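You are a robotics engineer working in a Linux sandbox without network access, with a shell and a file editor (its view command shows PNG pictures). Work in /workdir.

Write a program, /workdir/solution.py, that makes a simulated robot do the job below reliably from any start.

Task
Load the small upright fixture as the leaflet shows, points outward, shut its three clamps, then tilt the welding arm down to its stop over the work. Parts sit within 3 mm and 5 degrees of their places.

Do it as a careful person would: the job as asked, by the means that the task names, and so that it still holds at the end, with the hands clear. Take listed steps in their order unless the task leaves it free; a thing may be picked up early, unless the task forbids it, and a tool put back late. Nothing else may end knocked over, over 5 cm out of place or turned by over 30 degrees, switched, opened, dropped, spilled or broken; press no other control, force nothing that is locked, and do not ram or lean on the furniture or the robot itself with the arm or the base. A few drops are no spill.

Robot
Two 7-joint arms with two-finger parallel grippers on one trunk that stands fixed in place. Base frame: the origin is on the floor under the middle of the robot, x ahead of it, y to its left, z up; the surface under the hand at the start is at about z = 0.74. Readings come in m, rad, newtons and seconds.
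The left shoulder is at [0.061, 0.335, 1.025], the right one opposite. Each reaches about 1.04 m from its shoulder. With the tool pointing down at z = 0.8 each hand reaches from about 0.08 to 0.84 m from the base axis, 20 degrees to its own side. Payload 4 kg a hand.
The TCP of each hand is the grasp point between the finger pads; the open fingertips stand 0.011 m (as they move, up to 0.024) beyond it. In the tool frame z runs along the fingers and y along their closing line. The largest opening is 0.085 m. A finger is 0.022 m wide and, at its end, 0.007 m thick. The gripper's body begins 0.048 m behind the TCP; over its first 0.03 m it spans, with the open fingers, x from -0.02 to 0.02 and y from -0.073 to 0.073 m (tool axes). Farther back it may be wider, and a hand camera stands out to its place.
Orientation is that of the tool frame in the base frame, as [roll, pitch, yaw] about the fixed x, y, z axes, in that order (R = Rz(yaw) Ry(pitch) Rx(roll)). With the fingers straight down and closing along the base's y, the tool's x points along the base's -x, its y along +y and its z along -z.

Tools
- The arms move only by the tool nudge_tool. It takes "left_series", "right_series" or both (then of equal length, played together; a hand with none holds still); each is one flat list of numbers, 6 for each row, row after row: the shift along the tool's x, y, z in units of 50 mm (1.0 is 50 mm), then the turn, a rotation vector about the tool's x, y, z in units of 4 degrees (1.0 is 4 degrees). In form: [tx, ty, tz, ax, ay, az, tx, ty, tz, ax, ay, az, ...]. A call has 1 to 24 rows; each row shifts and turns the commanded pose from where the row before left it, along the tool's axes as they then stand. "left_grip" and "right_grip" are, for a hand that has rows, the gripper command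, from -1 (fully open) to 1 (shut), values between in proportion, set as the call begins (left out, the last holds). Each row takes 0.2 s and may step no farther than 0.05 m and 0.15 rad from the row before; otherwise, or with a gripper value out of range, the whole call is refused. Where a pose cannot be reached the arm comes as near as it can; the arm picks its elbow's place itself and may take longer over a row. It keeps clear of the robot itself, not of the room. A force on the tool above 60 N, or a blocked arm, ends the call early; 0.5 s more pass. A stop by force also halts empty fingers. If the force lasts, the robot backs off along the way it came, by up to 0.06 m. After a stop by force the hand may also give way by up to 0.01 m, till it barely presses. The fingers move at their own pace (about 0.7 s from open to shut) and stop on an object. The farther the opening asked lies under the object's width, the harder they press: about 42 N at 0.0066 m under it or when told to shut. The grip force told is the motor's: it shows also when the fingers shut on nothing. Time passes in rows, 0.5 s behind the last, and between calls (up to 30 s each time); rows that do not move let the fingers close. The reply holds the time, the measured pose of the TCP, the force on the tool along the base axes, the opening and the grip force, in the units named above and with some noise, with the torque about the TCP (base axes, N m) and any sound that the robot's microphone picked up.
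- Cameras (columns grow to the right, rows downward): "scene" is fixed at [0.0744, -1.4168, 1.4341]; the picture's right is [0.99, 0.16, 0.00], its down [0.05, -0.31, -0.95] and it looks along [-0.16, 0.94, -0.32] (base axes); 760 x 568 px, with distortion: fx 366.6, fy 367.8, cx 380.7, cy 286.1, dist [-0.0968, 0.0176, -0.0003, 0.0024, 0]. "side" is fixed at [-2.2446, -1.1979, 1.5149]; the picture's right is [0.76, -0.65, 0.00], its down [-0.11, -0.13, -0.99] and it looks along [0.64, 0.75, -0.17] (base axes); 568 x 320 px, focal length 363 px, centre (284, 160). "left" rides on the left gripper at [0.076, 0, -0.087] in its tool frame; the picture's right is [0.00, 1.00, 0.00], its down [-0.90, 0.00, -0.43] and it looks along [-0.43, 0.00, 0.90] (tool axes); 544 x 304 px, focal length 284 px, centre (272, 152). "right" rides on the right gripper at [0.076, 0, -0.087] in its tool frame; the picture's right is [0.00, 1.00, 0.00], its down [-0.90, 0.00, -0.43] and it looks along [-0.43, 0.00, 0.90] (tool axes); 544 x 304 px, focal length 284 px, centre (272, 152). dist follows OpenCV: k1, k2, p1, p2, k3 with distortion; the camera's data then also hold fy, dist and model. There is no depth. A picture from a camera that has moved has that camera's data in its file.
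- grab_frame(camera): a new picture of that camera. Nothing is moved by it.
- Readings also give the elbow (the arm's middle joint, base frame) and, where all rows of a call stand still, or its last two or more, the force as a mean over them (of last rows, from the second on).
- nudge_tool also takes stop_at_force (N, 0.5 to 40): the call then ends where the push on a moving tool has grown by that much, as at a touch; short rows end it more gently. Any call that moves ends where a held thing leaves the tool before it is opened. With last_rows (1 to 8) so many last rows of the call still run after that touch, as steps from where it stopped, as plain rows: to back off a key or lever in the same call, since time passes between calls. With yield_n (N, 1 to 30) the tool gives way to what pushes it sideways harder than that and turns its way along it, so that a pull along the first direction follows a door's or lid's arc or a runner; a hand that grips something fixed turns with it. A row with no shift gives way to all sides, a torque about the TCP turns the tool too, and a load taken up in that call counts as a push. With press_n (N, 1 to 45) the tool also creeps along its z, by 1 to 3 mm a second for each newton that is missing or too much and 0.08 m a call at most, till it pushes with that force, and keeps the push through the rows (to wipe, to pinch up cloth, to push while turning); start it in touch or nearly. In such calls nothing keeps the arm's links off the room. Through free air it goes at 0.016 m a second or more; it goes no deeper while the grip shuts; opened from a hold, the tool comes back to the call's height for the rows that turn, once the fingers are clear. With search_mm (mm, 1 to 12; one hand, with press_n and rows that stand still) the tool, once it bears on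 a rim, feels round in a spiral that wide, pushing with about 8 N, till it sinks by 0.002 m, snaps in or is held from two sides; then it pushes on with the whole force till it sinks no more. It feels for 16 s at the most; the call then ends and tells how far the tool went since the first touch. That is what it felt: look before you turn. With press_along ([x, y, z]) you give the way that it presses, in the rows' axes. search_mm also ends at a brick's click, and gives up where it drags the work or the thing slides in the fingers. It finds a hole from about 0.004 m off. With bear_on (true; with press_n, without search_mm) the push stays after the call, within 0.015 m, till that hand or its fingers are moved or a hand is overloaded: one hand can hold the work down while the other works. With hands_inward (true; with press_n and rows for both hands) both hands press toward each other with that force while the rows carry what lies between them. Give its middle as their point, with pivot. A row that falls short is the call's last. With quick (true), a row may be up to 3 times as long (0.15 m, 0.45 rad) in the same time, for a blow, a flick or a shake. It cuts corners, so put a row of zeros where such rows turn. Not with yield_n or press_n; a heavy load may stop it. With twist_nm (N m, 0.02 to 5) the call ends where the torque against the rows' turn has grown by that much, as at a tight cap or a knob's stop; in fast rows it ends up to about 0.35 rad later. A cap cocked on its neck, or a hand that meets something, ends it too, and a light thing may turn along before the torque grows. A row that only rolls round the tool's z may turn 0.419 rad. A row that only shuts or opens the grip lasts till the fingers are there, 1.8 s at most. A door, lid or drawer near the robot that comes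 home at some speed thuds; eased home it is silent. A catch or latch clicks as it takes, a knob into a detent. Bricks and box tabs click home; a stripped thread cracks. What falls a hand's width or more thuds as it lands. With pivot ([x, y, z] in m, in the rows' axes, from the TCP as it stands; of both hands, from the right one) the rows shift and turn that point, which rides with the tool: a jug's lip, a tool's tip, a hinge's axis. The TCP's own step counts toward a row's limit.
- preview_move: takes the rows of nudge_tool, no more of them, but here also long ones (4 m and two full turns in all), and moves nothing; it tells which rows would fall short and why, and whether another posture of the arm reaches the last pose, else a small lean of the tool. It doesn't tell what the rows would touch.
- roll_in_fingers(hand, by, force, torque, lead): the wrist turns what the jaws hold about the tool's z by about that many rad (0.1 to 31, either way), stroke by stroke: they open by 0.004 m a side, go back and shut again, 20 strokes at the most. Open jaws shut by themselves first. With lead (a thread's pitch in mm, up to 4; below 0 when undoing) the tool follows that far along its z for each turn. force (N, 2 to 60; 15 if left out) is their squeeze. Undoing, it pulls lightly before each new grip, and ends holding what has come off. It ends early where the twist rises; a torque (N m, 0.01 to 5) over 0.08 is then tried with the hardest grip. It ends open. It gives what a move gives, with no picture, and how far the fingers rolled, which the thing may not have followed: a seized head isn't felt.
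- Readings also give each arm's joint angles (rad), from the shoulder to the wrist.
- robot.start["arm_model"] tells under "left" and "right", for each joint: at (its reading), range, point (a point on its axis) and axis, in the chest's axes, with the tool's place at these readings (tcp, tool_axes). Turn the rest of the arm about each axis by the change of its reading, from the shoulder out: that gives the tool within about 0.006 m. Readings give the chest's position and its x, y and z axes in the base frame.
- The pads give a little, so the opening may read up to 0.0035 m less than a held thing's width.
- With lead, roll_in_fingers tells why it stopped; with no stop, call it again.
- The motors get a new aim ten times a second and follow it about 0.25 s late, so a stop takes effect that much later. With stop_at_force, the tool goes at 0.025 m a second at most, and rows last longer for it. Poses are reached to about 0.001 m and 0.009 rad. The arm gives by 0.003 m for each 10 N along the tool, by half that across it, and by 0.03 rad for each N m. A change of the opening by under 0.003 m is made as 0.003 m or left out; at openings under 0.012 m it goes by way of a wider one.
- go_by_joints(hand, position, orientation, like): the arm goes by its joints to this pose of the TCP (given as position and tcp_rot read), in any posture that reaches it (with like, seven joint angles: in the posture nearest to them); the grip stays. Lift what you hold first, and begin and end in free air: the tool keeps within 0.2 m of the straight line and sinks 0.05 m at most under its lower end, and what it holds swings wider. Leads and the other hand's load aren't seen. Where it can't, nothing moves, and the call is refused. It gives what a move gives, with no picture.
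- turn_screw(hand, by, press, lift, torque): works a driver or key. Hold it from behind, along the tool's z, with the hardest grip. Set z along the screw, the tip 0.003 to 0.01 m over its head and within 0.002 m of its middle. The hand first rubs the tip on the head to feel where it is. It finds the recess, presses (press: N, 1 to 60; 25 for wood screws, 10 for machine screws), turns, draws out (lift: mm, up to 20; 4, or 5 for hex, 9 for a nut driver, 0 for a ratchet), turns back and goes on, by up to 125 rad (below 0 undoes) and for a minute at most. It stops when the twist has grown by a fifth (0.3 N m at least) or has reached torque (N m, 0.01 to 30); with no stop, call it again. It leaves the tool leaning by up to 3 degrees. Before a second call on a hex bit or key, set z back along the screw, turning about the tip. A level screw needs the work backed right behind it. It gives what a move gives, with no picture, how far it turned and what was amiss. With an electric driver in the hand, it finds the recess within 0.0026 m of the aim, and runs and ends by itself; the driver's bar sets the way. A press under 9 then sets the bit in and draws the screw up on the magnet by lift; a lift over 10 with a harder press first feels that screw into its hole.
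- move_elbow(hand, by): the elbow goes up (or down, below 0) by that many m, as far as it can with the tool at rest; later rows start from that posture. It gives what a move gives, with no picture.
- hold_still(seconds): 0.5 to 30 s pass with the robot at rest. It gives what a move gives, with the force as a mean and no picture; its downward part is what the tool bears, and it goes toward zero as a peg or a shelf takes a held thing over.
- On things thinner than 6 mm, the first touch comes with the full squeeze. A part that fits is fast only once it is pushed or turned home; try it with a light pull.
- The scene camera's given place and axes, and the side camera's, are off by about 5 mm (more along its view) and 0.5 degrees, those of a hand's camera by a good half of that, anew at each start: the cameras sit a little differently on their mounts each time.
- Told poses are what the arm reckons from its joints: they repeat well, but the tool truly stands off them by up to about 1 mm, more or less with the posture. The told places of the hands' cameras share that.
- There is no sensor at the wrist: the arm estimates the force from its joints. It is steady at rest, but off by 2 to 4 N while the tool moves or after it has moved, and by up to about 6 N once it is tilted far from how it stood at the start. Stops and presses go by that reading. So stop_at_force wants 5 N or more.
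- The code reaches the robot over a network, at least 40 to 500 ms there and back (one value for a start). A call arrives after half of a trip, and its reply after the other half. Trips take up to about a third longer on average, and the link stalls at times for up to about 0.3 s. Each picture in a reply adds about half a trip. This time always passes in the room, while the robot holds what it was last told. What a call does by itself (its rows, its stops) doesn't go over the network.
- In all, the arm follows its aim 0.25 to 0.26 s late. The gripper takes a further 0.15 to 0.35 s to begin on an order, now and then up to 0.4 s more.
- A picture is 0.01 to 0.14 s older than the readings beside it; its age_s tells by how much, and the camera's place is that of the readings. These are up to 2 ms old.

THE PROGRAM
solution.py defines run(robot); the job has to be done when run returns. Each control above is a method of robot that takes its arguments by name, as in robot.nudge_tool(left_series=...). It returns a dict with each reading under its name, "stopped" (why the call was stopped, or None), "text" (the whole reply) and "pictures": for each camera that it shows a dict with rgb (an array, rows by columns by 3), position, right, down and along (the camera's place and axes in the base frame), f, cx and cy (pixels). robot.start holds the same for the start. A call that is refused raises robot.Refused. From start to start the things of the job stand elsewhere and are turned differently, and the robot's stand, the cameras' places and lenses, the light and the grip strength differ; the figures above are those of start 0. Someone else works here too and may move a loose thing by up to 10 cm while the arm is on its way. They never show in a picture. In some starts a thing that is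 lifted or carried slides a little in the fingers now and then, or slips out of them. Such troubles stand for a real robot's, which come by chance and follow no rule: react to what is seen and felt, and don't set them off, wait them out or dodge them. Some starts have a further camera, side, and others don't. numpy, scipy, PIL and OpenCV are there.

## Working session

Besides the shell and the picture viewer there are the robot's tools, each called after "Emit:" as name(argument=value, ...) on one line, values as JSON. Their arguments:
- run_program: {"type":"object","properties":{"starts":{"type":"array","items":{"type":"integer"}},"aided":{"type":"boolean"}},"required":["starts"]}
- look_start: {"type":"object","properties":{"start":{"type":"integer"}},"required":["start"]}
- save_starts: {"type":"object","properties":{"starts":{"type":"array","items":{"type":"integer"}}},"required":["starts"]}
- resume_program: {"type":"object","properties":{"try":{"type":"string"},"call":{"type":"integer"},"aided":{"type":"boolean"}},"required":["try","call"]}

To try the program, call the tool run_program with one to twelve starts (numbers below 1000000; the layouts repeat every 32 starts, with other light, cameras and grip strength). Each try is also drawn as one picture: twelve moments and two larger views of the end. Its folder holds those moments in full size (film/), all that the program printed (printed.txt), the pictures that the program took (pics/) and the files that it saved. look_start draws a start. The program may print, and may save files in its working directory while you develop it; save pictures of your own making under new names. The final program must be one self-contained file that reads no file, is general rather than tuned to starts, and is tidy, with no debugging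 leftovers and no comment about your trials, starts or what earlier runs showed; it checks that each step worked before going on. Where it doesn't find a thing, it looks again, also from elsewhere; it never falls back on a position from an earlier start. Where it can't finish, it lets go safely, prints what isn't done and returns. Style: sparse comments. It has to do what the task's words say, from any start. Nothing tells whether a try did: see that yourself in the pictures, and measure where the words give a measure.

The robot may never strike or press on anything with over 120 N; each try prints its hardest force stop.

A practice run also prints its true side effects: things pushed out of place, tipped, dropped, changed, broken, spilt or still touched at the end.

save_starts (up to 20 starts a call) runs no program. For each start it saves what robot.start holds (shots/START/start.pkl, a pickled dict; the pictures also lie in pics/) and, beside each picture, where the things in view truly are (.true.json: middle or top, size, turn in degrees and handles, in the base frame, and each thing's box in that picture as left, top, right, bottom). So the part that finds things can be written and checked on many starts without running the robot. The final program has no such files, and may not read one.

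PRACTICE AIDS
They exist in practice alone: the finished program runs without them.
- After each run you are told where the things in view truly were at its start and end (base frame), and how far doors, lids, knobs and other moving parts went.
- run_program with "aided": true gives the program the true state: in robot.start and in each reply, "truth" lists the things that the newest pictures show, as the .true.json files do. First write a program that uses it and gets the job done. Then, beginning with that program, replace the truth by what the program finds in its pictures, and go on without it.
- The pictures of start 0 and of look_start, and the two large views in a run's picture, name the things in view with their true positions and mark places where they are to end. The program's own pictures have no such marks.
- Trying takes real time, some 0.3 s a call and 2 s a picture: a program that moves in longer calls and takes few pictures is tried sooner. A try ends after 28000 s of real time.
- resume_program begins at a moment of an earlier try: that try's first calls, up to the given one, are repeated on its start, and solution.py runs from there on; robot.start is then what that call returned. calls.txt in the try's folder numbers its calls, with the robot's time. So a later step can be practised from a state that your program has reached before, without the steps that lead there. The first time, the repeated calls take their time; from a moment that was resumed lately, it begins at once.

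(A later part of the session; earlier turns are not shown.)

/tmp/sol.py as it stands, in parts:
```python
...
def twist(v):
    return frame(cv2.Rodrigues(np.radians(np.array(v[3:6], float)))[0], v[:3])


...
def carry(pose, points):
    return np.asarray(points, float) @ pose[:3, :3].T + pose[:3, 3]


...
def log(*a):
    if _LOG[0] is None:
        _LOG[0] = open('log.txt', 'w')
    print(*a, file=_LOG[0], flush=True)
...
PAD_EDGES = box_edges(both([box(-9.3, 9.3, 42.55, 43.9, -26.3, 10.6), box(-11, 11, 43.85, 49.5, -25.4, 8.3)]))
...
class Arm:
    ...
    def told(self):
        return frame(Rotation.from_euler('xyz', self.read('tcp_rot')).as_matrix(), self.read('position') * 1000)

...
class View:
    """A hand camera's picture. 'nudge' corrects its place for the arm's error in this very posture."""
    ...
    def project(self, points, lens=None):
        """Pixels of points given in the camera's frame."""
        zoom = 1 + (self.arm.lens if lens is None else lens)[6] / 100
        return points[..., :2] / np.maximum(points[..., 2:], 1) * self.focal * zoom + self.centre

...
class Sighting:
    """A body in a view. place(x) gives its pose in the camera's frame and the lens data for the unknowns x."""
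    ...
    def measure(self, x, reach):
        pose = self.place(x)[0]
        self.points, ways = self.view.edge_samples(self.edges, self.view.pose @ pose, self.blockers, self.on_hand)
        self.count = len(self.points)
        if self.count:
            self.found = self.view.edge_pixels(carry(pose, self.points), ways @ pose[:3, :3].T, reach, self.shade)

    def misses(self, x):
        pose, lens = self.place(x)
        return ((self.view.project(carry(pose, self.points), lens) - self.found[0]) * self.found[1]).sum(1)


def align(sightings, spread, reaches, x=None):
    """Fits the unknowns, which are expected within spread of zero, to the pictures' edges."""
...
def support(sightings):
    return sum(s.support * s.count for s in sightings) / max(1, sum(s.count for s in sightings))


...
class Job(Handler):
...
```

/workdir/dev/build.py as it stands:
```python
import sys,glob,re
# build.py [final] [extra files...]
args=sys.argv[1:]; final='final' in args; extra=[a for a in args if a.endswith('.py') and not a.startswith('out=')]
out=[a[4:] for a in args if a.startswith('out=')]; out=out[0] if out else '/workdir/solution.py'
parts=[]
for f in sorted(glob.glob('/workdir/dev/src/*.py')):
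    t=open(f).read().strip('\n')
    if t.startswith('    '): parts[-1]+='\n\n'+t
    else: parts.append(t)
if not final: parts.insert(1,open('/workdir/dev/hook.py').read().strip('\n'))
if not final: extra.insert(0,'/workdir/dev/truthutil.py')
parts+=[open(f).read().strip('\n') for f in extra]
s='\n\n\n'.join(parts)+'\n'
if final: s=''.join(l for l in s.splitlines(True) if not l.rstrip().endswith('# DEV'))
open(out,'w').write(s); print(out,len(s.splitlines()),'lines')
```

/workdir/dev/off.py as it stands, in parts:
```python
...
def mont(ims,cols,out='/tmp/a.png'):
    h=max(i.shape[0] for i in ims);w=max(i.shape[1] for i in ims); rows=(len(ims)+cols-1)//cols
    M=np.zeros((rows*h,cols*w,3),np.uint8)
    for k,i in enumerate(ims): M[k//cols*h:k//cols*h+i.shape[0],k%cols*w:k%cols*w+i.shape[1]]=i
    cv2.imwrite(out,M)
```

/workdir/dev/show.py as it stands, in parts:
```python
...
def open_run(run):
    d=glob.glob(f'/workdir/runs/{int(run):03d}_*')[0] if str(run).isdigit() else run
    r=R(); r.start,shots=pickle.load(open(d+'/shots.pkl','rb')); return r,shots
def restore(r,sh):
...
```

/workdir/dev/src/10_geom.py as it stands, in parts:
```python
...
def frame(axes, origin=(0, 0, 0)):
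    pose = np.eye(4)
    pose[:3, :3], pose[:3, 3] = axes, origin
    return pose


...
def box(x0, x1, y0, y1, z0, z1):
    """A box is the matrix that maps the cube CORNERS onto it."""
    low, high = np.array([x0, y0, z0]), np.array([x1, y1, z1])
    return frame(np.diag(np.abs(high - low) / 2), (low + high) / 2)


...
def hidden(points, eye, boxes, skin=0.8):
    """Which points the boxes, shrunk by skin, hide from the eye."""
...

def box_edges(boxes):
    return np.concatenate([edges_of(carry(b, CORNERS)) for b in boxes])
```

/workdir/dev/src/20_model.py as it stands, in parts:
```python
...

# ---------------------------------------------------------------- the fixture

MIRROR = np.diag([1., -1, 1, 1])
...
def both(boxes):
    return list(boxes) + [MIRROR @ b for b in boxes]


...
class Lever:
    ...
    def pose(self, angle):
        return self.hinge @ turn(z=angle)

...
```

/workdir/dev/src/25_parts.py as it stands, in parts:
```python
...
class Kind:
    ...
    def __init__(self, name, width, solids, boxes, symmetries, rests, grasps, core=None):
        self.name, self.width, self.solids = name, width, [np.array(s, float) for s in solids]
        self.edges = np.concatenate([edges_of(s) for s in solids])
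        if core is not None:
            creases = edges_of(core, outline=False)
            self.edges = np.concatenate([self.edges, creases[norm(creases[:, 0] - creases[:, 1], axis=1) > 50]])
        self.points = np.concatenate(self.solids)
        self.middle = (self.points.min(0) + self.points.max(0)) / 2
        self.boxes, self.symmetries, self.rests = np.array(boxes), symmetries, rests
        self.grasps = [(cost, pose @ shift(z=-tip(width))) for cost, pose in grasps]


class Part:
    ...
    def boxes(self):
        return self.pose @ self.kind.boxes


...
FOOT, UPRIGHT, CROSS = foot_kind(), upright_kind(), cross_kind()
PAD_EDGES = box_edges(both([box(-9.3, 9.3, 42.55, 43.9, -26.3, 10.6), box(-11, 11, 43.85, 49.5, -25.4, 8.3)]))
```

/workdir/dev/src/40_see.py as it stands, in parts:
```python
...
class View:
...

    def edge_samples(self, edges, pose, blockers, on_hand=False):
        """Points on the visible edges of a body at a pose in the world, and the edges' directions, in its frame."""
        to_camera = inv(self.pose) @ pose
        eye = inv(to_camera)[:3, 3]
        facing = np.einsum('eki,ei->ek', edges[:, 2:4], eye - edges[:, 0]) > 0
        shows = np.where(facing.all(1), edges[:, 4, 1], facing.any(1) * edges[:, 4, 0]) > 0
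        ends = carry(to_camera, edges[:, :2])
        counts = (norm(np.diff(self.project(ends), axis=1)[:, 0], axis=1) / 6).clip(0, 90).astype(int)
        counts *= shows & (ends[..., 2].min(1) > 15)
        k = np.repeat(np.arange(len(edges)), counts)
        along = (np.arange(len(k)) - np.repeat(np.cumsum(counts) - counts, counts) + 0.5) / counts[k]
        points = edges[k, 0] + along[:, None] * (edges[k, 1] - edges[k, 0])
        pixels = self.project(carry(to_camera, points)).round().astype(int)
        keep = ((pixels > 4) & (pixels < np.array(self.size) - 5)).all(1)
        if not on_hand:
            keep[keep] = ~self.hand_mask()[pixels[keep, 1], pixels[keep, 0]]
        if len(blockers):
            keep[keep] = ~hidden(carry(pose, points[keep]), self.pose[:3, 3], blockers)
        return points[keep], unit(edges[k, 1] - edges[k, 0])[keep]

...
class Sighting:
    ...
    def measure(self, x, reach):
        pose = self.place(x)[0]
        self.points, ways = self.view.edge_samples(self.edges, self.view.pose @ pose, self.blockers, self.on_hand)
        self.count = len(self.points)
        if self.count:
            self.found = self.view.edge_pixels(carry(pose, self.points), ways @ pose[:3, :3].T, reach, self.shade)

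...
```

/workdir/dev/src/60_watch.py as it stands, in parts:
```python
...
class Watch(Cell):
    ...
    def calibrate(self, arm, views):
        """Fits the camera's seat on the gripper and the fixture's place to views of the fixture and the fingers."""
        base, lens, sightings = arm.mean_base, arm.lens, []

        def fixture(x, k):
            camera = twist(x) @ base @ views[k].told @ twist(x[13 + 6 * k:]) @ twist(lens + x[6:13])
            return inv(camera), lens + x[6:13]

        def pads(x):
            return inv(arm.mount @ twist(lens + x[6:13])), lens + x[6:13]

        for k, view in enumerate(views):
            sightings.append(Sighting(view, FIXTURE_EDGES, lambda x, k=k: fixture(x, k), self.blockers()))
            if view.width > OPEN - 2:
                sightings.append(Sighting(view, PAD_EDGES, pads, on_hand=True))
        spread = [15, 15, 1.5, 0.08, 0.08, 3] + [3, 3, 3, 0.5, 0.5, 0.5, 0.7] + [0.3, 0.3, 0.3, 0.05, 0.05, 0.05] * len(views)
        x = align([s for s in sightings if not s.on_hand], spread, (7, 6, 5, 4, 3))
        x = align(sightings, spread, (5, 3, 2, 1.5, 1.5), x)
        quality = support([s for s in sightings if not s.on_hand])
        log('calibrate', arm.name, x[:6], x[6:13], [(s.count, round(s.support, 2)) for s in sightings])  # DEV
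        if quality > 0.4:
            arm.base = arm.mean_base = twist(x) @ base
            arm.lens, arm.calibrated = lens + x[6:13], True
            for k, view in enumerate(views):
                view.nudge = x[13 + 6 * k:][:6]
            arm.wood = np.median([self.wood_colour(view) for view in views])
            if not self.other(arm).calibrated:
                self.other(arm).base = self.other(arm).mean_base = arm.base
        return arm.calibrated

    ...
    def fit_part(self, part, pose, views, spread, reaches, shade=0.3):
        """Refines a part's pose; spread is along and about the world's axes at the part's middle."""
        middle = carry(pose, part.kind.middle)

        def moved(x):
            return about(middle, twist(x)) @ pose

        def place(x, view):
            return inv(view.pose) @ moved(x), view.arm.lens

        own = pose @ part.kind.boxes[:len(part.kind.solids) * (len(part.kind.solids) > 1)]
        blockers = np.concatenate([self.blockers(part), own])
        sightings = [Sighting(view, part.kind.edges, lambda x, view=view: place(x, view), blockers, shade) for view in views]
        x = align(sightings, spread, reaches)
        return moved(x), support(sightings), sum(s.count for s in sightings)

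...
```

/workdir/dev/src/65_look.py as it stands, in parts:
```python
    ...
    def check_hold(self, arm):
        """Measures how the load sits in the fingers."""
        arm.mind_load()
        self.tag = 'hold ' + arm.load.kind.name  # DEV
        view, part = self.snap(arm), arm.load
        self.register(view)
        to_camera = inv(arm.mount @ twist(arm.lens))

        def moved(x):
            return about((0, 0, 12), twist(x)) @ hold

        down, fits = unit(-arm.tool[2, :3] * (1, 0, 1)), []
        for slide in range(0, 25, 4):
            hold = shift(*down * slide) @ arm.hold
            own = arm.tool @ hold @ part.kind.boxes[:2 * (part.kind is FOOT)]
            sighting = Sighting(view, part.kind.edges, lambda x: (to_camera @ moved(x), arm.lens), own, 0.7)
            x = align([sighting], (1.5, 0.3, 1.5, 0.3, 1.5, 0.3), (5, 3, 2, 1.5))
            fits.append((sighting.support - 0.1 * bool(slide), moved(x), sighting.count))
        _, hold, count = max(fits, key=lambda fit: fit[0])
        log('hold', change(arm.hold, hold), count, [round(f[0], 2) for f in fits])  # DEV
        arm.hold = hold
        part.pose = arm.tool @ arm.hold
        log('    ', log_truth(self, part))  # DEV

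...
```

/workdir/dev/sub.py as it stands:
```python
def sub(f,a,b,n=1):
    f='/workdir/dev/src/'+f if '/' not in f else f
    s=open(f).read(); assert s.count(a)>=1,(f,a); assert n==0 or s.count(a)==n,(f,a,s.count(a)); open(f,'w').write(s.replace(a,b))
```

```bash
cd /workdir; cat dev/off.py dev/fake.py dev/fakeall.sh
```

```text
import sys,subprocess,pickle,json,time,glob
import os
if not os.environ.get('NOBUILD'): subprocess.run([sys.executable,'/workdir/dev/build.py','out=/tmp/sol.py'],stdout=subprocess.DEVNULL)
sys.path.insert(0,'/tmp')
from sol import *
import sol
sol._LOG[0]=sys.stdout
class R:
    class Refused(Exception): pass
def load_start(s):
    r=R(); r.start=pickle.load(open(f'/workdir/shots/{s}/start.pkl','rb'))
    T={}
    for c in ('scene','right','left','side'):
        try:
            for t in json.load(open(f'/workdir/shots/{s}/pics/000_{c}.true.json'))['things']: T[t['name']+str(t['centre'])]=t
        except FileNotFoundError: pass
    r.truth=list(T.values()); return r
def draw(view,items,sc=2,g=0.7,rgb=None):
    im=cv2.resize((255*(rgb[...,::-1]/255.)**g).astype(np.uint8),None,fx=sc,fy=sc,interpolation=cv2.INTER_CUBIC)
    for edges,pose,bl,col,*oh in items:
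        P,_=view.edge_samples(edges,pose,bl,*oh)
        for u,v in (view.project(carry(inv(view.pose)@pose,P))+.5)*sc-.5: cv2.circle(im,(int(round(u)),int(round(v))),1,col,-1)
    return im[::-1,::-1].copy()
def mont(ims,cols,out='/tmp/a.png'):
    h=max(i.shape[0] for i in ims);w=max(i.shape[1] for i in ims); rows=(len(ims)+cols-1)//cols
    M=np.zeros((rows*h,cols*w,3),np.uint8)
    for k,i in enumerate(ims): M[k//cols*h:k//cols*h+i.shape[0],k%cols*w:k%cols*w+i.shape[1]]=i
    cv2.imwrite(out,M)
# Kinematic stand-in for the robot: tests planning only, with true poses in place of vision.
import sys; sys.path.insert(0,'/workdir/dev')
from off import *
import os,traceback
class Fake:
    class Refused(Exception): pass
    def __init__(s,start):
        s.start=start; s.r=dict(start); s.ch={h:Chain(start,h) for h in('left','right')}; s.t=0; s.calls=0; s.swings=0; s.job=None; s.pics=0; s.mingap=99; s.log=[]
        s.q={h:np.array(start[h+'_joint angles']) for h in s.ch}; s.aim={h:s.ch[h].forward(s.q[h][None])[0][0] for h in s.ch}
        for h in s.ch: s.set(h)
        s.start=dict(s.r)
    def set(s,h):
        T=s.ch[h].forward(s.q[h][None])[0][0]
        s.r[h+'_position']=T[:3,3]/1000; s.r[h+'_tcp_rot']=Rotation.from_matrix(T[:3,:3]).as_euler('xyz'); s.r[h+'_joint angles']=s.q[h].copy()
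    def reply(s,stopped=None,text=''):
        s.calls+=1; s.t+=0.6; return dict(s.r,stopped=stopped,text=text,time=s.t)
    def hold_still(s,seconds): s.t+=seconds; return s.reply()
    def nudge_tool(s,left_series=None,right_series=None,left_grip=None,right_grip=None,stop_at_force=None):
        h='left' if left_series else 'right'; rows=np.reshape(left_series or right_series,(-1,6)); g=left_grip if h=='left' else right_grip
        assert len(rows)<=24 and norm(rows[:,:3],axis=1).max()<=1 and norm(rows[:,3:],axis=1).max()*4<=8.59
        arm=s.job.arms[h=='left']
        if g is not None:
            w=85*(1-g)/2; T=arm.base@s.aim[h]
            for p in s.job.parts:
                if gaps((T@box(-10,10,-5,5,0,20))[None,None],p.boxes(),1)[0]<0: w=max(w,p.kind.width-1)
            if norm(T[:3,3]-s.job.welder.grip(s.job.welder.angle))<15: w=max(w,24)
            s.r[h+'_opening']=w/1000
        for row in rows:
            nxt=s.aim[h]@twist(row*(50,50,50,4,4,4)); s.t+=max(0.2,norm(row[:3])*50/25*bool(stop_at_force))
            if stop_at_force and s.floor is not None and (arm.base@nxt)[2,3]<s.floor-0.5:
                s.set(h); s.r[h+'_position'][2]+=(s.floor-(arm.base@s.aim[h])[2,3])/1000; return s.reply('force')
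            Q,m=s.ch[h].follow(s.q[h][None],[nxt,nxt])
            if s.ch[h].margin(Q[0,-1])<0 or norm(s.ch[h].forward(Q[:,-1])[0][0,:3,3]-nxt[:3,3])>1:
                s.set(h); return s.reply(text='out of reach')
            s.q[h]=Q[0,-1]; s.aim[h]=nxt
        s.set(h); return s.reply()
    floor=None
    def go_by_joints(s,hand,position,orientation,like):
        s.q[hand]=np.array(like); s.aim[hand]=s.ch[hand].forward(s.q[hand][None])[0][0]; s.set(hand); s.t+=2.5; s.swings+=1; return s.reply()
def truth_parts(r,B):
    out=[]
    for t in r.truth:
        k=KINDS.get(t['name'])
        if not k: continue
        c=carry(B,np.array(t['centre'])*1000); R=frame(B[:3,:3])@turn(z=t['yaw'])
        if k is UPRIGHT: R=R@turn(z=90)@turn(y=90)
        if k is CROSS: R=R@turn(z=90)
        c[2]={FOOT:11,UPRIGHT:12.5,CROSS:10}[k]
        out.append(Part(k,shift(*c)@R@shift(*-k.middle)))
    return out
class FJob(Job):
    def snap(s,arm): s.robot.pics+=1; return None
    def register(s,v): pass
    def refit(s,*a,**k): pass
    def check_hold(s,arm): s.robot.pics+=1
    def calibrate(s,arm,own): arm.calibrated=True
    def find_fixture(s):
        B=s.B
        for arm in s.arms: arm.base=arm.mean_base=B
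        for arm in s.arms[::-1]:
            for x,y,hd in ((0,60,15),(60,150,75)):
                try: s.look(arm,(x,arm.side*y,30),440,-arm.side*hd)
                except NoWay as e: log('NOLOOK',arm.name,e)
            arm.calibrated=True
        s.arms_in_use=list(s.arms)
    def survey(s,*a,**k):
        s.parts=s.P; s.free=on_bench(BENCH_GRID.points)
        s.clutter=np.array([box(-200,250,480,900,0,100)]+[shift(-20,y)@box(-60,60,-13,13,0,25) for y in(383,440)]+[shift(100,y)@box(-19,19,-19,19,0,25) for y in(375,440)])
    def lower(s,arm,release,slack):
        s.robot.floor=(release@inv(arm.hold))[2,3]
        try: return super().lower(arm,release,slack)
        finally: s.robot.floor=None; s.robot.aim[arm.name]=arm.aim
    def lever_angle(s,lever,*a,**k): return lever.angle
def trial(st,verbose=False,mod=None):
    r=load_start(st); f=Fake(r.start); j=FJob(f); f.job=j; j.B=truth_base(r.truth); j.P=truth_parts(r,j.B)
    if mod: mod(j)
    import io; buf=io.StringIO(); sol._LOG[0]=buf; t=time.process_time(); err=''
    try: j.work()
    except Exception as e: trial.exc=e; err=traceback.format_exc(limit=-4) if not isinstance(e,Setback) else repr(e)+' '+' '.join(x.name for x in traceback.extract_tb(e.__traceback__))
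    trial.job=j
    L=buf.getvalue().split('\n')
    if verbose: print('\n'.join(l[:200] for l in L if verbose>1 or not l.startswith('   #')))
    print(st,'parts',len(j.P),'t=%d calls=%d swings=%d pics=%d cpu=%.0f'%(f.t,f.calls,f.swings,f.pics,time.process_time()-t),' '.join(l.split()[3 if 'cross' in l else 3][0]+('>' if 'None' not in l else '_')+l.split('[')[0].split()[-1] for l in L if l.startswith('PICK')),err,flush=True)
if __name__=='__main__':
    v=sys.argv.count('-v')
    for st in [int(a) for a in sys.argv[1:] if a!='-v'] or range(22): trial(st,v)
#!/bin/bash
# fakeall.sh starts...
cd /workdir; python dev/build.py out=/tmp/sol.py >/dev/null
export NOBUILD=1 OMP_NUM_THREADS=1 OPENBLAS_NUM_THREADS=1
echo ${@:-$(seq 0 21)} | tr ' ' '\n' | xargs -P2 -I{} sh -c 'timeout 100 python -W ignore dev/fake.py {} || echo {} TIMEOUT' 2>&1 | sort -n
```

```bash
cd /workdir; python - <<'E'
import sys; sys.path.insert(0,'dev')
from sub import sub
sub('60_watch.py','''        x = align([s for s in sightings if not s.on_hand], spread, (7, 6, 5, 4, 3))
        x = align(sightings, spread, (5, 3, 2, 1.5, 1.5), x)
        quality = support([s for s in sightings if not s.on_hand])
        log('calibrate', arm.name, x[:6], x[6:13], [(s.count, round(s.support, 2)) for s in sightings])  # DEV
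        if quality > 0.4:
''','''        in_room, quality, x = [s for s in sightings if not s.on_hand], 0, np.zeros(len(spread))
        for attempt in range(14):
            guess = x + bool(attempt) * self.random.normal(0, np.minimum(spread, 4)) * (np.arange(len(x)) < 9)
            guess = align(in_room, spread, (12, 9, 7, 6, 5, 4, 3), guess)
            guess = align(sightings, spread, (5, 3, 2, 1.5, 1.5), guess)
            rating = (support(in_room) + min(s.support for s in in_room if s.count > 30)) / 2
            if rating > quality:
                quality, x = rating, guess
            if quality > 0.8 or quality > 0.7 and attempt > 2:
                break
        log('calibrate', arm.name, attempt, round(quality, 2), x[:6], x[6:13], [(s.count, round(s.support, 2)) for s in sightings])  # DEV
        if quality > 0.6:
''')
E
cat > dev/tcal.py <<'E'
import sys; sys.path.insert(0,'/workdir/dev')
from show import *
rng=np.random.default_rng(1)
for run in sys.argv[2:]:
    r,shots=open_run(run)
    for hand in ('left','right'):
      for trial in range(int(sys.argv[1])):
        j=Job(r); arm=j.arms[hand=='left']; B=shots[-1]['base']@twist(np.r_[rng.normal(0,2.5,2),0,0,0,rng.normal(0,0.8)]*bool(trial))
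        for a in j.arms: a.base=a.mean_base=B
        off=np.r_[rng.normal(0,(2.5,2.5,4,.27,.27,.27))]*bool(trial)
        arm.mount=arm.mount@twist(off)
        vs=[View(arm,r.start['pictures'][hand])]+[View(arm,s['pic']) for s in shots[:4] if s['hand']==hand]
        for v in vs: v.told=v.told@twist(off)
        t=time.time(); j.calibrate(arm,vs); print('     ',run[-8:],'off',off[:3].round(1),'net',(off+arm.lens[:6]).round(1),round(time.time()-t,1))
E
python dev/tcal.py 4 runs/010_start3 runs/009_start17 | cut -c1-200
```

```text
calibrate left 0 0.89 [ 3.04  2.43  0.34 -0.01  0.04 -0.69] [ 0.9  -0.41 -0.25 -0.05 -0.21 -0.16 -0.67] [(298, 0.88), (223, 0.44), (293, 0.9), (223, 0.44), (160, 0.92), (223, 0.44)]
      0_start3 off [-0.  0.  0.] net [ 0.9 -0.4 -0.3 -0.  -0.2 -0.2] 0.8
calibrate left 0 0.88 [ 1.14 -0.96 -0.24 -0.02  0.06 -1.33] [ 2.4   0.14  1.   -0.26 -0.16 -0.26 -0.53] [(472, 0.87), (224, 0.5), (340, 0.88), (224, 0.49), (247, 0.89), (224, 0.46)]
      0_start3 off [-1.8 -0.4 -1.9] net [ 0.6 -0.3 -0.9 -0.1 -0.2 -0.3] 0.7
calibrate left 0 0.86 [ 0.04  2.66  0.73  0.06 -0.04 -1.72] [ 1.48 -1.22 -4.82  0.8   0.54 -1.12  0.04] [(197, 0.85), (233, 0.36), (178, 0.88), (233, 0.36), (211, 0.86), (233, 0.35)]
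      0_start3 off [-0.7  3.2  4. ] net [ 0.8  2.  -0.8  0.1  0.  -1.2] 0.7
calibrate left 0 0.87 [ 2.22  0.37  0.89  0.    0.03 -1.17] [-4.03  3.14  1.75 -0.55 -0.36 -0.64 -0.37] [(369, 0.86), (226, 0.54), (318, 0.89), (226, 0.52), (205, 0.89), (226, 0.52)]
      0_start3 off [ 5.3 -2.8 -1.5] net [ 1.3  0.4  0.2  0.  -0.2 -0.5] 0.8
calibrate right 3 0.79 [ 0.17  3.48  1.52  0.   -0.   -0.63] [ 0.7  -2.14 -4.5  -0.02 -0.37  0.06 -0.23] [(198, 0.75), (219, 0.52), (188, 0.87), (219, 0.49), (173, 0.86), (219, 0.54)]
      0_start3 off [ 0. -0. -0.] net [ 0.7 -2.1 -4.5 -0.  -0.4  0.1] 2.7
calibrate right 4 0.77 [ 0.66  6.12  1.45  0.01  0.02 -0.27] [-0.85 -4.37 -5.46  0.21 -0.53  0.16 -0.44] [(221, 0.75), (217, 0.5), (165, 0.83), (217, 0.48), (133, 0.86), (217, 0.49)]
      0_start3 off [1.5 2.2 1.3] net [ 0.6 -2.1 -4.2 -0.  -0.3  0. ] 3.4
calibrate right 6 0.72 [-1.49 -0.33  0.67 -0.   -0.   -1.43] [ 1.09  0.21 -3.55 -0.18 -0.4   0.13 -0.7 ] [(162, 0.68), (217, 0.54), (175, 0.83), (217, 0.5), (130, 0.77), (217, 0.56)]
      0_start3 off [-0.1 -3.1 -1.3] net [ 1.  -2.9 -4.8 -0.2 -0.3 -0.1] 4.9
calibrate right 0 0.83 [ 2.68  5.24  0.88  0.01  0.02 -0.05] [ 0.44 -3.18  0.35 -0.05 -0.73  0.37 -0.12] [(403, 0.84), (219, 0.49), (348, 0.83), (219, 0.47), (257, 0.85), (219, 0.49)]
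      0_start3 off [ 0.6  1.9 -6.6] net [ 1.  -1.3 -6.2  0.  -0.4  0.3] 0.7
calibrate left 0 0.84 [ 0.78  0.39 -0.75  0.02 -0.01  0.12] [ 0.19  1.64  7.04  0.03 -0.03 -0.07  0.01] [(361, 0.84), (231, 0.55), (404, 0.82), (231, 0.55), (287, 0.93), (231, 0.59)]
      _start17 off [ 0. -0. -0.] net [ 0.2  1.6  7.   0.  -0.  -0.1] 0.7
calibrate left 3 0.8 [ 1.01 13.43 -1.59 -0.01 -0.01  1.12] [-1.94  0.79  7.7   0.08 -0.17 -0.14  0.28] [(339, 0.81), (236, 0.44), (423, 0.79), (236, 0.42), (254, 0.85), (236, 0.46)]
      _start17 off [ 2.2  1.7 -2.6] net [ 0.3  2.5  5.1  0.1 -0.  -0. ] 2.7
calibrate left 3 0.74 [-1.28  0.59 -2.76 -0.02 -0.05 -0.03] [-0.52 -0.18  5.65  0.09  0.05  0.07  1.49] [(321, 0.68), (230, 0.29), (360, 0.79), (230, 0.28), (262, 0.75), (230, 0.26)]
      _start17 off [-0.6  2.6 -9. ] net [-1.2  2.5 -3.3  0.1  0.1 -0.3] 2.5
calibrate left 0 0.86 [-0.61 -4.45 -0.77  0.03 -0.01 -0.57] [ 0.5  -0.03  2.19 -0.07  0.21  0.33 -0.  ] [(308, 0.84), (232, 0.57), (375, 0.85), (232, 0.55), (283, 0.91), (232, 0.58)]
      _start17 off [-0.3  1.7  4.9] net [ 0.2  1.6  7.1  0.  -0.  -0.1] 0.7
calibrate right 3 0.77 [ 0.04 -0.03  0.27 -0.02 -0.01 -0.02] [ 1.47 -0.85 -0.07  0.25 -0.04 -0.14 -0.31] [(322, 0.85), (223, 0.37), (289, 0.79), (223, 0.35), (183, 0.69), (223, 0.37)]
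      _start17 off [ 0. -0.  0.] net [ 1.5 -0.8 -0.1  0.3 -0.  -0.1] 2.4
calibrate right 3 0.73 [-1.35 -3.15  0.08  0.04  0.01 -0.56] [-0.49  2.02  5.72  0.   -0.88  0.03  0.06] [(450, 0.79), (218, 0.52), (375, 0.73), (218, 0.46), (252, 0.71), (218, 0.55)]
      _start17 off [ 3.8 -3.8 -9.9] net [ 3.3 -1.8 -4.1  0.2 -0.2 -0.2] 2.6
calibrate right 3 0.77 [ 3.2   4.5   0.64 -0.03 -0.    0.77] [ 3.    0.06 -1.81  0.42 -0.17  0.05 -0.56] [(348, 0.82), (224, 0.36), (328, 0.75), (224, 0.34), (242, 0.75), (224, 0.39)]
      _start17 off [-1.3 -0.9  2.1] net [ 1.7 -0.8  0.3  0.3 -0.1  0. ] 2.5
calibrate right 3 0.75 [ 0.49  7.2   0.19 -0.04 -0.05  1.62] [ 2.9   2.55  2.37 -0.05 -0.19  0.68 -0.14] [(431, 0.82), (225, 0.39), (377, 0.73), (225, 0.36), (269, 0.73), (225, 0.4)]
      _start17 off [ 0.  -2.8 -4.4] net [ 2.9 -0.3 -2.   0.3 -0.2  0.7] 2.7
```

```bash
cd /workdir; cat > dev/tpad.py <<'E'
import sys; sys.path.insert(0,'/workdir/dev')
from show import *
ims=[]
for run,k in (('runs/010_start12',0),('runs/010_start5',2)):
    r,shots=open_run(run); sh=dict(shots[k]); last=[s for s in shots if s['hand']==sh['hand']][-1]; sh['lens']=last['lens']
    j,arm,v=restore(r,sh)
    to_cam=inv(arm.mount@twist(arm.lens)); sc=5
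    rgb=sh['pic']['rgb']; im=cv2.resize((255*(rgb[...,::-1]/255.)**0.5).astype(np.uint8),None,fx=sc,fy=sc,interpolation=cv2.INTER_CUBIC)
    plain=im.copy()
    s=Sighting(v,PAD_EDGES,lambda x:(to_cam,arm.lens),on_hand=True); s.measure(None,1.5); m=s.misses(None); ok=(np.abs(m)<0.9)*np.minimum(2*s.found[2],1)
    for (u,w),o in zip((v.project(carry(to_cam,s.points))+.5)*sc-.5,ok): cv2.circle(im,(int(u),int(w)),2,(0,int(255*o),int(255*(1-o))),-1)
    ims+=[plain[190*sc:,370*sc:490*sc][::-1,::-1],im[190*sc:,370*sc:490*sc][::-1,::-1]]
mont(ims,4)
E
python dev/tpad.py
```

```text
(no output)
```

View /tmp/a.png

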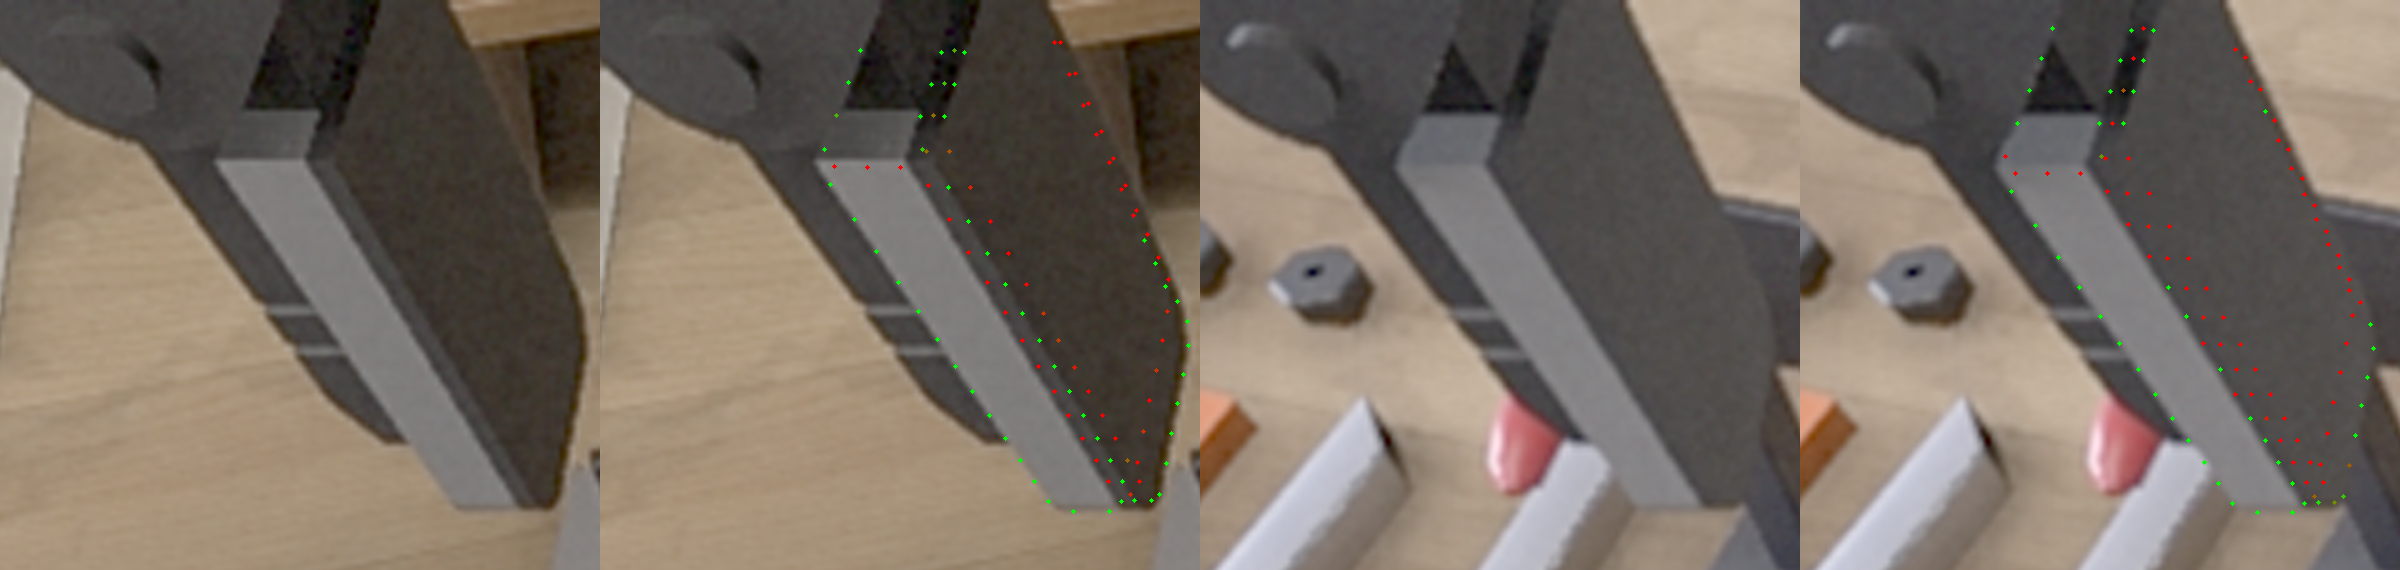

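```bash
cd /workdir; python - <<'E'
import sys; sys.path.insert(0,'dev')
from sub import sub
sub('10_geom.py','''def box_edges(boxes):''','''def line_edges(corners, normal):
    """The edges along a run of corners, which show from the side that the normal points to."""
    return np.array([[a, b, normal, normal, (0, 1, 0)] for a, b in zip(corners, corners[1:])], float)


def box_edges(boxes):''')
sub('25_parts.py','''PAD_EDGES = box_edges(both([box(-9.3, 9.3, 42.55, 43.9, -26.3, 10.6), box(-11, 11, 43.85, 49.5, -25.4, 8.3)]))''','')
sub('20_model.py','''# ---------------------------------------------------------------- the fixture
''','''PAD_EDGES = np.concatenate([line_edges(np.multiply(corners, (1, side, 1)), (1, 0, -1)) for side in (1, -1) for corners in (
    [(11, 44.2, -25.9), (11, 49.5, -25.9), (11, 49.5, 8.3), (11, 44.2, 8.3), (11, 44.2, -25.9)],
    [(9.3, 42.55, 10.6), (-9.3, 42.55, 10.6), (-9.3, 42.55, -20)])])


# ---------------------------------------------------------------- the fixture
''')
# blockers in the body's frame
sub('40_see.py','''    def edge_samples(self, edges, pose, blockers, on_hand=False):
        """Points on the visible edges of a body at a pose in the world, and the edges' directions, in its frame."""
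        to_camera = inv(self.pose) @ pose
''','''    def edge_samples(self, edges, to_camera, blockers, on_hand=False):
        """Points on a body's visible edges and the edges' directions; these and the blockers are in its frame."""
''')
sub('40_see.py','''hidden(carry(pose, points[keep]), self.pose[:3, 3], blockers)''','''hidden(points[keep], eye, blockers)''')
sub('40_see.py','''self.view.edge_samples(self.edges, self.view.pose @ pose, self.blockers''','''self.view.edge_samples(self.edges, pose, self.blockers''')
sub('60_watch.py','''        own = pose @ part.kind.boxes[:len(part.kind.solids) * (len(part.kind.solids) > 1)]
        blockers = np.concatenate([self.blockers(part), own])
''','''        blockers = np.concatenate([inv(pose) @ self.blockers(part), part.kind.shades])
''')
sub('65_look.py','''            own = arm.tool @ hold @ part.kind.boxes[:2 * (part.kind is FOOT)]
''','')
sub('65_look.py','''arm.lens), own, 0.7)''','''arm.lens), part.kind.shades, 0.7)''')
sub('25_parts.py','''        self.grasps = [(cost''','''        self.shades = self.boxes[:len(solids) * (len(solids) > 1)]
        self.grasps = [(cost''')
E
sed -i 's/P,_=view.edge_samples(edges,pose,bl,\*oh)/P,_=view.edge_samples(edges,inv(view.pose)@pose,inv(pose)@bl,*oh)/' dev/off.py
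cat > dev/tpad2.py <<'E'
import sys; sys.path.insert(0,'/workdir/dev')
from show import *
res=[]
for run in sys.argv[1:]:
    r,shots=open_run(run)
    for hand in ('left','right'):
        j=Job(r); arm=j.arms[hand=='left']
        for a in j.arms: a.base=a.mean_base=shots[-1]['base']
        vs=[View(arm,r.start['pictures'][hand])]+[View(arm,s['pic']) for s in shots[:4] if s['hand']==hand]
        j.calibrate(arm,vs); to_cam=inv(arm.mount@twist(arm.lens)); row=[]
        for e in PAD_EDGES:
            ms=[];ws=[]
            for v in vs:
                s=Sighting(v,e[None],lambda x:(to_cam,arm.lens),on_hand=True); s.measure(None,2.5)
                if s.count: ms+=list(s.misses(None)); ws+=list(s.found[2])
            row.append((np.median(ms) if ms else np.nan,np.mean(ws) if ms else 0))
        res.append(row)
res=np.array(res); print(res[...,0]); print(np.nanmean(res[...,0],0)); print(res[...,1].mean(0))
E
python dev/tpad2.py runs/010_start* runs/009_start17 | cut -c1-200
```

```text
calibrate left 0 0.89 [ 0.07  0.15 -0.24  0.    0.03  0.01] [ 0.05 -0.61  1.65  0.25 -0.2  -0.1  -0.16] [(391, 0.87), (98, 0.8), (357, 0.92), (98, 0.83), (281, 0.93), (98, 0.82)]
calibrate right 0 0.94 [ 0.78 -1.35  0.05 -0.01 -0.01 -0.02] [-0.78  1.15  0.79  0.19 -0.09 -0.12 -0.08] [(504, 0.95), (96, 0.83), (369, 0.94), (96, 0.81), (280, 0.94), (96, 0.79)]
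calibrate left 0 0.89 [ 0.07  0.6  -0.66 -0.01  0.05 -0.27] [-1.94  0.85 -1.84  0.35  0.15 -0.3  -0.08] [(419, 0.89), (89, 0.8), (363, 0.89), (89, 0.8), (275, 0.91), (89, 0.82)]
calibrate right 0 0.88 [ 1.12 -0.02 -0.79  0.02  0.   -0.15] [-0.27 -2.87 -4.    0.09 -0.23  0.03 -0.02] [(442, 0.92), (89, 0.82), (387, 0.88), (89, 0.82), (266, 0.87), (89, 0.87)]
calibrate left 0 0.91 [ 1.94  2.24  0.41  0.02  0.02 -0.91] [ 0.49 -0.04 -1.37 -0.04 -0.13 -0.36 -0.28] [(459, 0.91), (90, 0.81), (366, 0.91), (90, 0.88), (282, 0.92), (90, 0.82)]
calibrate right 3 0.84 [ 0.45  3.38  2.06  0.01  0.   -0.7 ] [ 0.3  -1.75 -4.13  0.06 -0.32  0.03 -0.39] [(386, 0.85), (86, 0.55), (385, 0.82), (86, 0.61), (275, 0.88), (86, 0.6)]
calibrate left 0 0.87 [ 0.04 -0.   -0.01 -0.   -0.01  0.01] [-1.79  0.49  1.06 -0.31  0.11 -0.42 -0.31] [(433, 0.89), (96, 0.79), (370, 0.86), (96, 0.8), (274, 0.92), (96, 0.82)]
calibrate right 0 0.87 [-0.84  0.27  0.03  0.01  0.01  0.03] [-2.72 -1.23  1.22  0.23  0.06  0.06 -0.25] [(465, 0.88), (97, 0.79), (381, 0.85), (97, 0.77), (280, 0.91), (97, 0.82)]
calibrate left 0 0.88 [ 0.95  0.42 -0.75  0.01 -0.01  0.19] [ 0.27  1.59  7.04  0.02 -0.04  0.   -0.  ] [(334, 0.88), (102, 0.82), (377, 0.87), (102, 0.83), (295, 0.93), (102, 0.84)]
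calibrate right 3 0.8 [-0.05 -0.26  0.36 -0.02 -0.01 -0.06] [ 1.31 -0.52 -0.47  0.34 -0.02 -0.2  -0.52] [(409, 0.87), (96, 0.55), (374, 0.81), (96, 0.49), (272, 0.76), (96, 0.55)]
[[ 0.05 -0.02 -0.13 -0.16  0.29  1.18 -0.07  0.02 -0.03  0.17 -0.32 -1.26]
 [ 0.09 -0.11 -0.09 -0.3   0.43  1.4  -0.05  0.07  0.47  0.32 -0.43 -1.41]
 [-0.01  0.01 -0.2  -0.11  0.13  1.25 -0.13 -0.    0.    0.1  -0.29 -1.19]
 [ 0.16  0.1   0.26 -0.01  0.08  0.88  0.06 -0.09  0.28  0.03 -0.26 -1.19]
 [ 0.46 -0.13  0.05 -0.29  0.18  1.27 -0.09  0.04 -0.16  0.27 -0.33 -1.33]
 [-0.02  0.34 -1.49  0.09  1.12  0.06  0.45 -0.05  0.7   0.03  0.49 -0.43]
 [ 0.   -0.05 -0.23 -0.11  0.24  1.26 -0.13 -0.03 -0.08  0.06 -0.18 -1.25]
 [ 0.08  0.08  0.04 -0.06  0.33  1.14 -0.06 -0.1   0.15  0.04 -0.32 -1.27]
 [ 0.16 -0.   -0.13 -0.09  0.34  1.24 -0.08 -0.05 -0.01  0.06 -0.42 -1.26]
 [ 1.43 -0.08 -1.04  0.11 -0.02  0.51  0.24  0.1   0.51  0.04  1.34 -0.06]]
[ 0.24  0.01 -0.3  -0.09  0.31  1.02  0.01 -0.01  0.18  0.11 -0.07 -1.06]
[0.93 0.93 0.93 0.81 0.85 0.8  1.   1.   0.97 1.   0.94 0.98]
```

```bash
cd /workdir; python - <<'E'
import sys; sys.path.insert(0,'dev')
from sub import sub
sub('20_model.py','''[(9.3, 42.55, 10.6), (-9.3, 42.55, 10.6), (-9.3, 42.55, -20)]''','''[(9.3, 42.5, 10.8), (-10.5, 42.5, 10.8), (-10.5, 42.5, -20)]''')
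sub('20_model.py','''(11, 44.2, -25.9), (11, 49.5, -25.9), (11, 49.5, 8.3), (11, 44.2, 8.3), (11, 44.2, -25.9)''','''(11, 44.25, -25.9), (11, 49.5, -25.9), (11, 49.5, 8.3), (11, 44.25, 8.3), (11, 44.25, -25.9)''')
sub('60_watch.py','''        in_room, quality, x = [s for s in sightings if not s.on_hand], 0, np.zeros(len(spread))
        for attempt in range(14):
            guess = x + bool(attempt) * self.random.normal(0, np.minimum(spread, 4)) * (np.arange(len(x)) < 9)
            guess = align(in_room, spread, (12, 9, 7, 6, 5, 4, 3), guess)
            guess = align(sightings, spread, (5, 3, 2, 1.5, 1.5), guess)
            rating = (support(in_room) + min(s.support for s in in_room if s.count > 30)) / 2
            if rating > quality:
                quality, x = rating, guess
            if quality > 0.8 or quality > 0.7 and attempt > 2:
                break
''','''        fingers, seats = [s for s in sightings if s.on_hand][:1], []
        for seat in itertools.product((0, -4, 4), (0, -4, 4), (0, -6, 6)):
            x = align(fingers, spread, (6, 4, 2.5, 1.5), np.r_[np.zeros(6), seat, np.zeros(len(spread) - 9)])
            seats.append((support(fingers), x))
        quality, x = 0, max(seats, key=lambda item: item[0])[1]
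        for attempt in range(10):
            guess = x + bool(attempt) * self.random.normal(0, np.minimum(spread, 5)) * (np.arange(len(x)) < 6)
            guess = align(sightings, spread, (12, 9, 7, 6, 5, 4, 3, 2, 1.5, 1.5), guess)
            if support(sightings) > quality:
                quality, x = support(sightings), guess
            if quality > 0.82 or quality > 0.72 and attempt > 2:
                break
''')
E
python dev/tpad2.py runs/010_start* runs/009_start17 | cut -c1-200;python dev/tcal.py 5 runs/010_start3 runs/009_start17 | awk '/^calib/{a=$3" "$4;next}{print a,$0}'
```

```text
calibrate left 0 0.92 [ 0.01  0.27  0.12 -0.    0.02  0.02] [ 0.08 -0.59  1.55  0.26 -0.21 -0.1  -0.01] [(393, 0.87), (96, 0.95), (357, 0.93), (96, 0.97), (281, 0.91), (96, 0.97)]
calibrate right 0 0.95 [ 0.71 -1.39  0.33 -0.   -0.01 -0.01] [-0.78  1.18  0.77  0.21 -0.08 -0.11  0.01] [(505, 0.95), (96, 0.97), (369, 0.95), (96, 0.94), (278, 0.93), (96, 0.97)]
calibrate left 0 0.91 [-0.04  0.69 -0.25 -0.02  0.05 -0.28] [-1.93  0.86 -1.92  0.36  0.14 -0.31  0.06] [(419, 0.9), (91, 0.96), (365, 0.89), (91, 0.98), (273, 0.92), (91, 0.97)]
calibrate right 0 0.91 [ 0.94 -0.09 -0.32  0.03 -0.01 -0.12] [-0.26 -2.87 -4.07  0.1  -0.23  0.05  0.12] [(442, 0.92), (91, 0.99), (385, 0.87), (91, 0.95), (270, 0.88), (91, 0.97)]
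calibrate left 0 0.93 [ 1.77  2.25  0.82  0.02  0.02 -0.94] [ 0.45 -0.03 -1.37 -0.02 -0.12 -0.38 -0.17] [(460, 0.91), (92, 1.0), (365, 0.92), (92, 1.0), (282, 0.92), (92, 0.99)]
calibrate right 0 0.88 [ 1.28  3.02  1.7   0.04  0.04 -0.75] [ 1.2  -2.57 -6.12 -0.03 -0.35 -0.06 -0.13] [(385, 0.88), (88, 0.93), (383, 0.83), (88, 0.95), (272, 0.88), (88, 0.94)]
calibrate left 0 0.9 [-0.02 -0.    0.43 -0.01 -0.01  0.01] [-1.77  0.51  0.95 -0.29  0.11 -0.41 -0.15] [(431, 0.87), (96, 0.96), (369, 0.87), (96, 0.98), (274, 0.92), (96, 0.97)]
calibrate right 0 0.9 [-0.93  0.24  0.4   0.02  0.01  0.02] [-2.74 -1.23  1.13  0.24  0.06  0.06 -0.13] [(464, 0.89), (95, 0.95), (381, 0.85), (95, 0.96), (280, 0.92), (95, 0.97)]
calibrate left 0 0.91 [ 0.82  0.55 -0.36  0.01 -0.01  0.18] [ 0.28  1.59  6.93  0.02 -0.06 -0.    0.16] [(334, 0.88), (102, 0.97), (377, 0.86), (102, 0.98), (296, 0.93), (102, 0.97)]
calibrate right 0 0.84 [ 0.21 -0.53  0.26  0.02 -0.    0.04] [ 3.6  -1.99 -4.02  0.19 -0.24 -0.12  0.08] [(410, 0.87), (90, 0.91), (379, 0.8), (90, 0.92), (269, 0.79), (90, 0.93)]
[[-0.01 -0.06 -0.08  0.01  0.07 -0.27 -0.04  0.03  0.21  0.03 -0.08  0.27]
 [ 0.08 -0.18 -0.05 -0.1   0.15 -0.17  0.04  0.13  0.43  0.15 -0.21  0.07]
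 [-0.15 -0.03 -0.1   0.05  0.01 -0.21 -0.08  0.02 -0.03 -0.05  0.01  0.33]
 [ 0.1   0.04  0.32  0.17 -0.17 -0.55  0.24 -0.09  0.16 -0.09 -0.1   0.15]
 [ 0.24 -0.19  0.18 -0.12  0.06 -0.13  0.    0.13 -0.2   0.1  -0.11  0.13]
 [-0.05  0.07  0.13  0.23 -0.13 -0.55  0.15 -0.22  0.03 -0.18  0.05  0.26]
 [-0.07 -0.07 -0.17  0.03  0.03 -0.29 -0.03 -0.02 -0.17 -0.08  0.06  0.24]
 [ 0.05  0.02  0.07  0.11  0.08 -0.45 -0.01 -0.11  0.07 -0.07 -0.04  0.17]
 [ 0.06 -0.02 -0.04  0.02  0.13 -0.29 -0.05 -0.04 -0.04 -0.06 -0.12  0.4 ]
 [-0.09  0.18 -0.03  0.33 -0.17 -0.71  0.12 -0.17  0.6  -0.33 -0.02  0.24]]
[ 0.02 -0.02  0.02  0.07  0.   -0.36  0.03 -0.04  0.11 -0.06 -0.06  0.23]
[0.99 1.   0.98 1.   0.96 0.97 1.   1.   0.98 1.   0.94 0.99]
0 0.93       0_start3 off [-0.  0.  0.] net [ 0.5 -0.  -1.4 -0.  -0.1 -0.4] 1.1
0 0.93       0_start3 off [-1.8 -0.4 -1.9] net [ 0.4 -0.  -1.4 -0.  -0.1 -0.4] 1.0
0 0.93       0_start3 off [-0.7  3.2  4. ] net [ 0.4  0.  -1.4 -0.  -0.1 -0.4] 1.0
0 0.93       0_start3 off [ 5.3 -2.8 -1.5] net [ 0.5  0.  -1.4 -0.  -0.1 -0.4] 1.0
0 0.93       0_start3 off [ 0.3 -3.1 -2.7] net [ 0.5 -0.  -1.4 -0.  -0.1 -0.4] 1.0
0 0.88       0_start3 off [0. 0. 0.] net [ 1.2 -2.6 -6.1 -0.  -0.4 -0.1] 1.1
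0 0.87       0_start3 off [-0.1 -3.1 -1.3] net [ 1.2 -2.6 -6.1 -0.  -0.3 -0.1] 1.1
0 0.88       0_start3 off [ 0.6  1.9 -6.6] net [ 1.2 -2.5 -6.2 -0.  -0.4 -0.1] 1.0
0 0.87       0_start3 off [ 2.2 -0.9 -5.9] net [ 1.3 -2.6 -6.2 -0.  -0.4 -0. ] 1.0
0 0.87       0_start3 off [ 2.2  1.7 -2.6] net [ 1.2 -2.6 -6.1 -0.  -0.4 -0.1] 1.1
0 0.91       _start17 off [-0.  0. -0.] net [ 0.3  1.6  6.9  0.  -0.1 -0. ] 1.0
0 0.91       _start17 off [-0.3  1.7  4.9] net [ 0.3  1.6  6.9  0.  -0.1 -0. ] 1.1
0 0.91       _start17 off [ 0.4 -0.5  3.4] net [ 0.3  1.6  7.   0.  -0.1 -0. ] 1.1
9 0.72       _start17 off [ 3.8 -3.8 -9.9] net [ 3.6  0.5 -1.  -0.2 -0.3  0.3] 6.8
0 0.91       _start17 off [-1.3 -0.9  2.1] net [ 0.3  1.6  7.   0.  -0.1 -0. ] 1.0
0 0.84       _start17 off [ 0. -0. -0.] net [ 3.6 -2.  -4.   0.2 -0.2 -0.1] 1.1
0 0.84       _start17 off [ 1.1  0.7 -4.6] net [ 3.6 -1.9 -4.1  0.2 -0.2 -0.1] 1.1
0 0.85       _start17 off [-2.9  0.4 -8.6] net [ 3.5 -2.  -4.1  0.2 -0.2 -0.1] 1.0
0 0.84       _start17 off [1.7 4.9 0.8] net [ 3.6 -2.  -4.   0.2 -0.3 -0.1] 1.0
1 0.84       _start17 off [-4.2  2.1 -2.3] net [ 3.6 -2.  -4.1  0.2 -0.2 -0.1] 1.5
```

```bash
cd /workdir; grep -n "lens" dev/src/*.py | cut -c1-190
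```

```text
dev/src/30_arm.py:88:        self.lens, self.wood = np.zeros(7), None
dev/src/40_see.py:19:        return self.arm.mean_base @ self.told @ twist(self.nudge) @ twist(self.arm.lens)
dev/src/40_see.py:21:    def project(self, points, lens=None):
dev/src/40_see.py:23:        zoom = 1 + (self.arm.lens if lens is None else lens)[6] / 100
dev/src/40_see.py:109:    """A body in a view. place(x) gives its pose in the camera's frame and the lens data for the unknowns x."""
dev/src/40_see.py:124:        pose, lens = self.place(x)
dev/src/40_see.py:125:        return ((self.view.project(carry(pose, self.points), lens) - self.found[0]) * self.found[1]).sum(1)
dev/src/60_watch.py:25:        base, lens, sightings = arm.mean_base, arm.lens, []
dev/src/60_watch.py:28:            camera = twist(x) @ base @ views[k].told @ twist(x[13 + 6 * k:]) @ twist(lens + x[6:13])
dev/src/60_watch.py:29:            return inv(camera), lens + x[6:13]
dev/src/60_watch.py:32:            return inv(arm.mount @ twist(lens + x[6:13])), lens + x[6:13]
dev/src/60_watch.py:54:            arm.lens, arm.calibrated = lens + x[6:13], True
dev/src/60_watch.py:65:        sighting = Sighting(view, FIXTURE_EDGES, lambda x: (inv(arm.mean_base @ view.told @ twist(x) @ twist(arm.lens)), arm.lens),
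dev/src/60_watch.py:103:            return inv(view.pose) @ moved(x), view.arm.lens
dev/src/65_look.py:137:        to_camera = inv(arm.mount @ twist(arm.lens))
dev/src/65_look.py:145:            sighting = Sighting(view, part.kind.edges, lambda x: (to_camera @ moved(x), arm.lens), part.kind.shades, 0.7)
```

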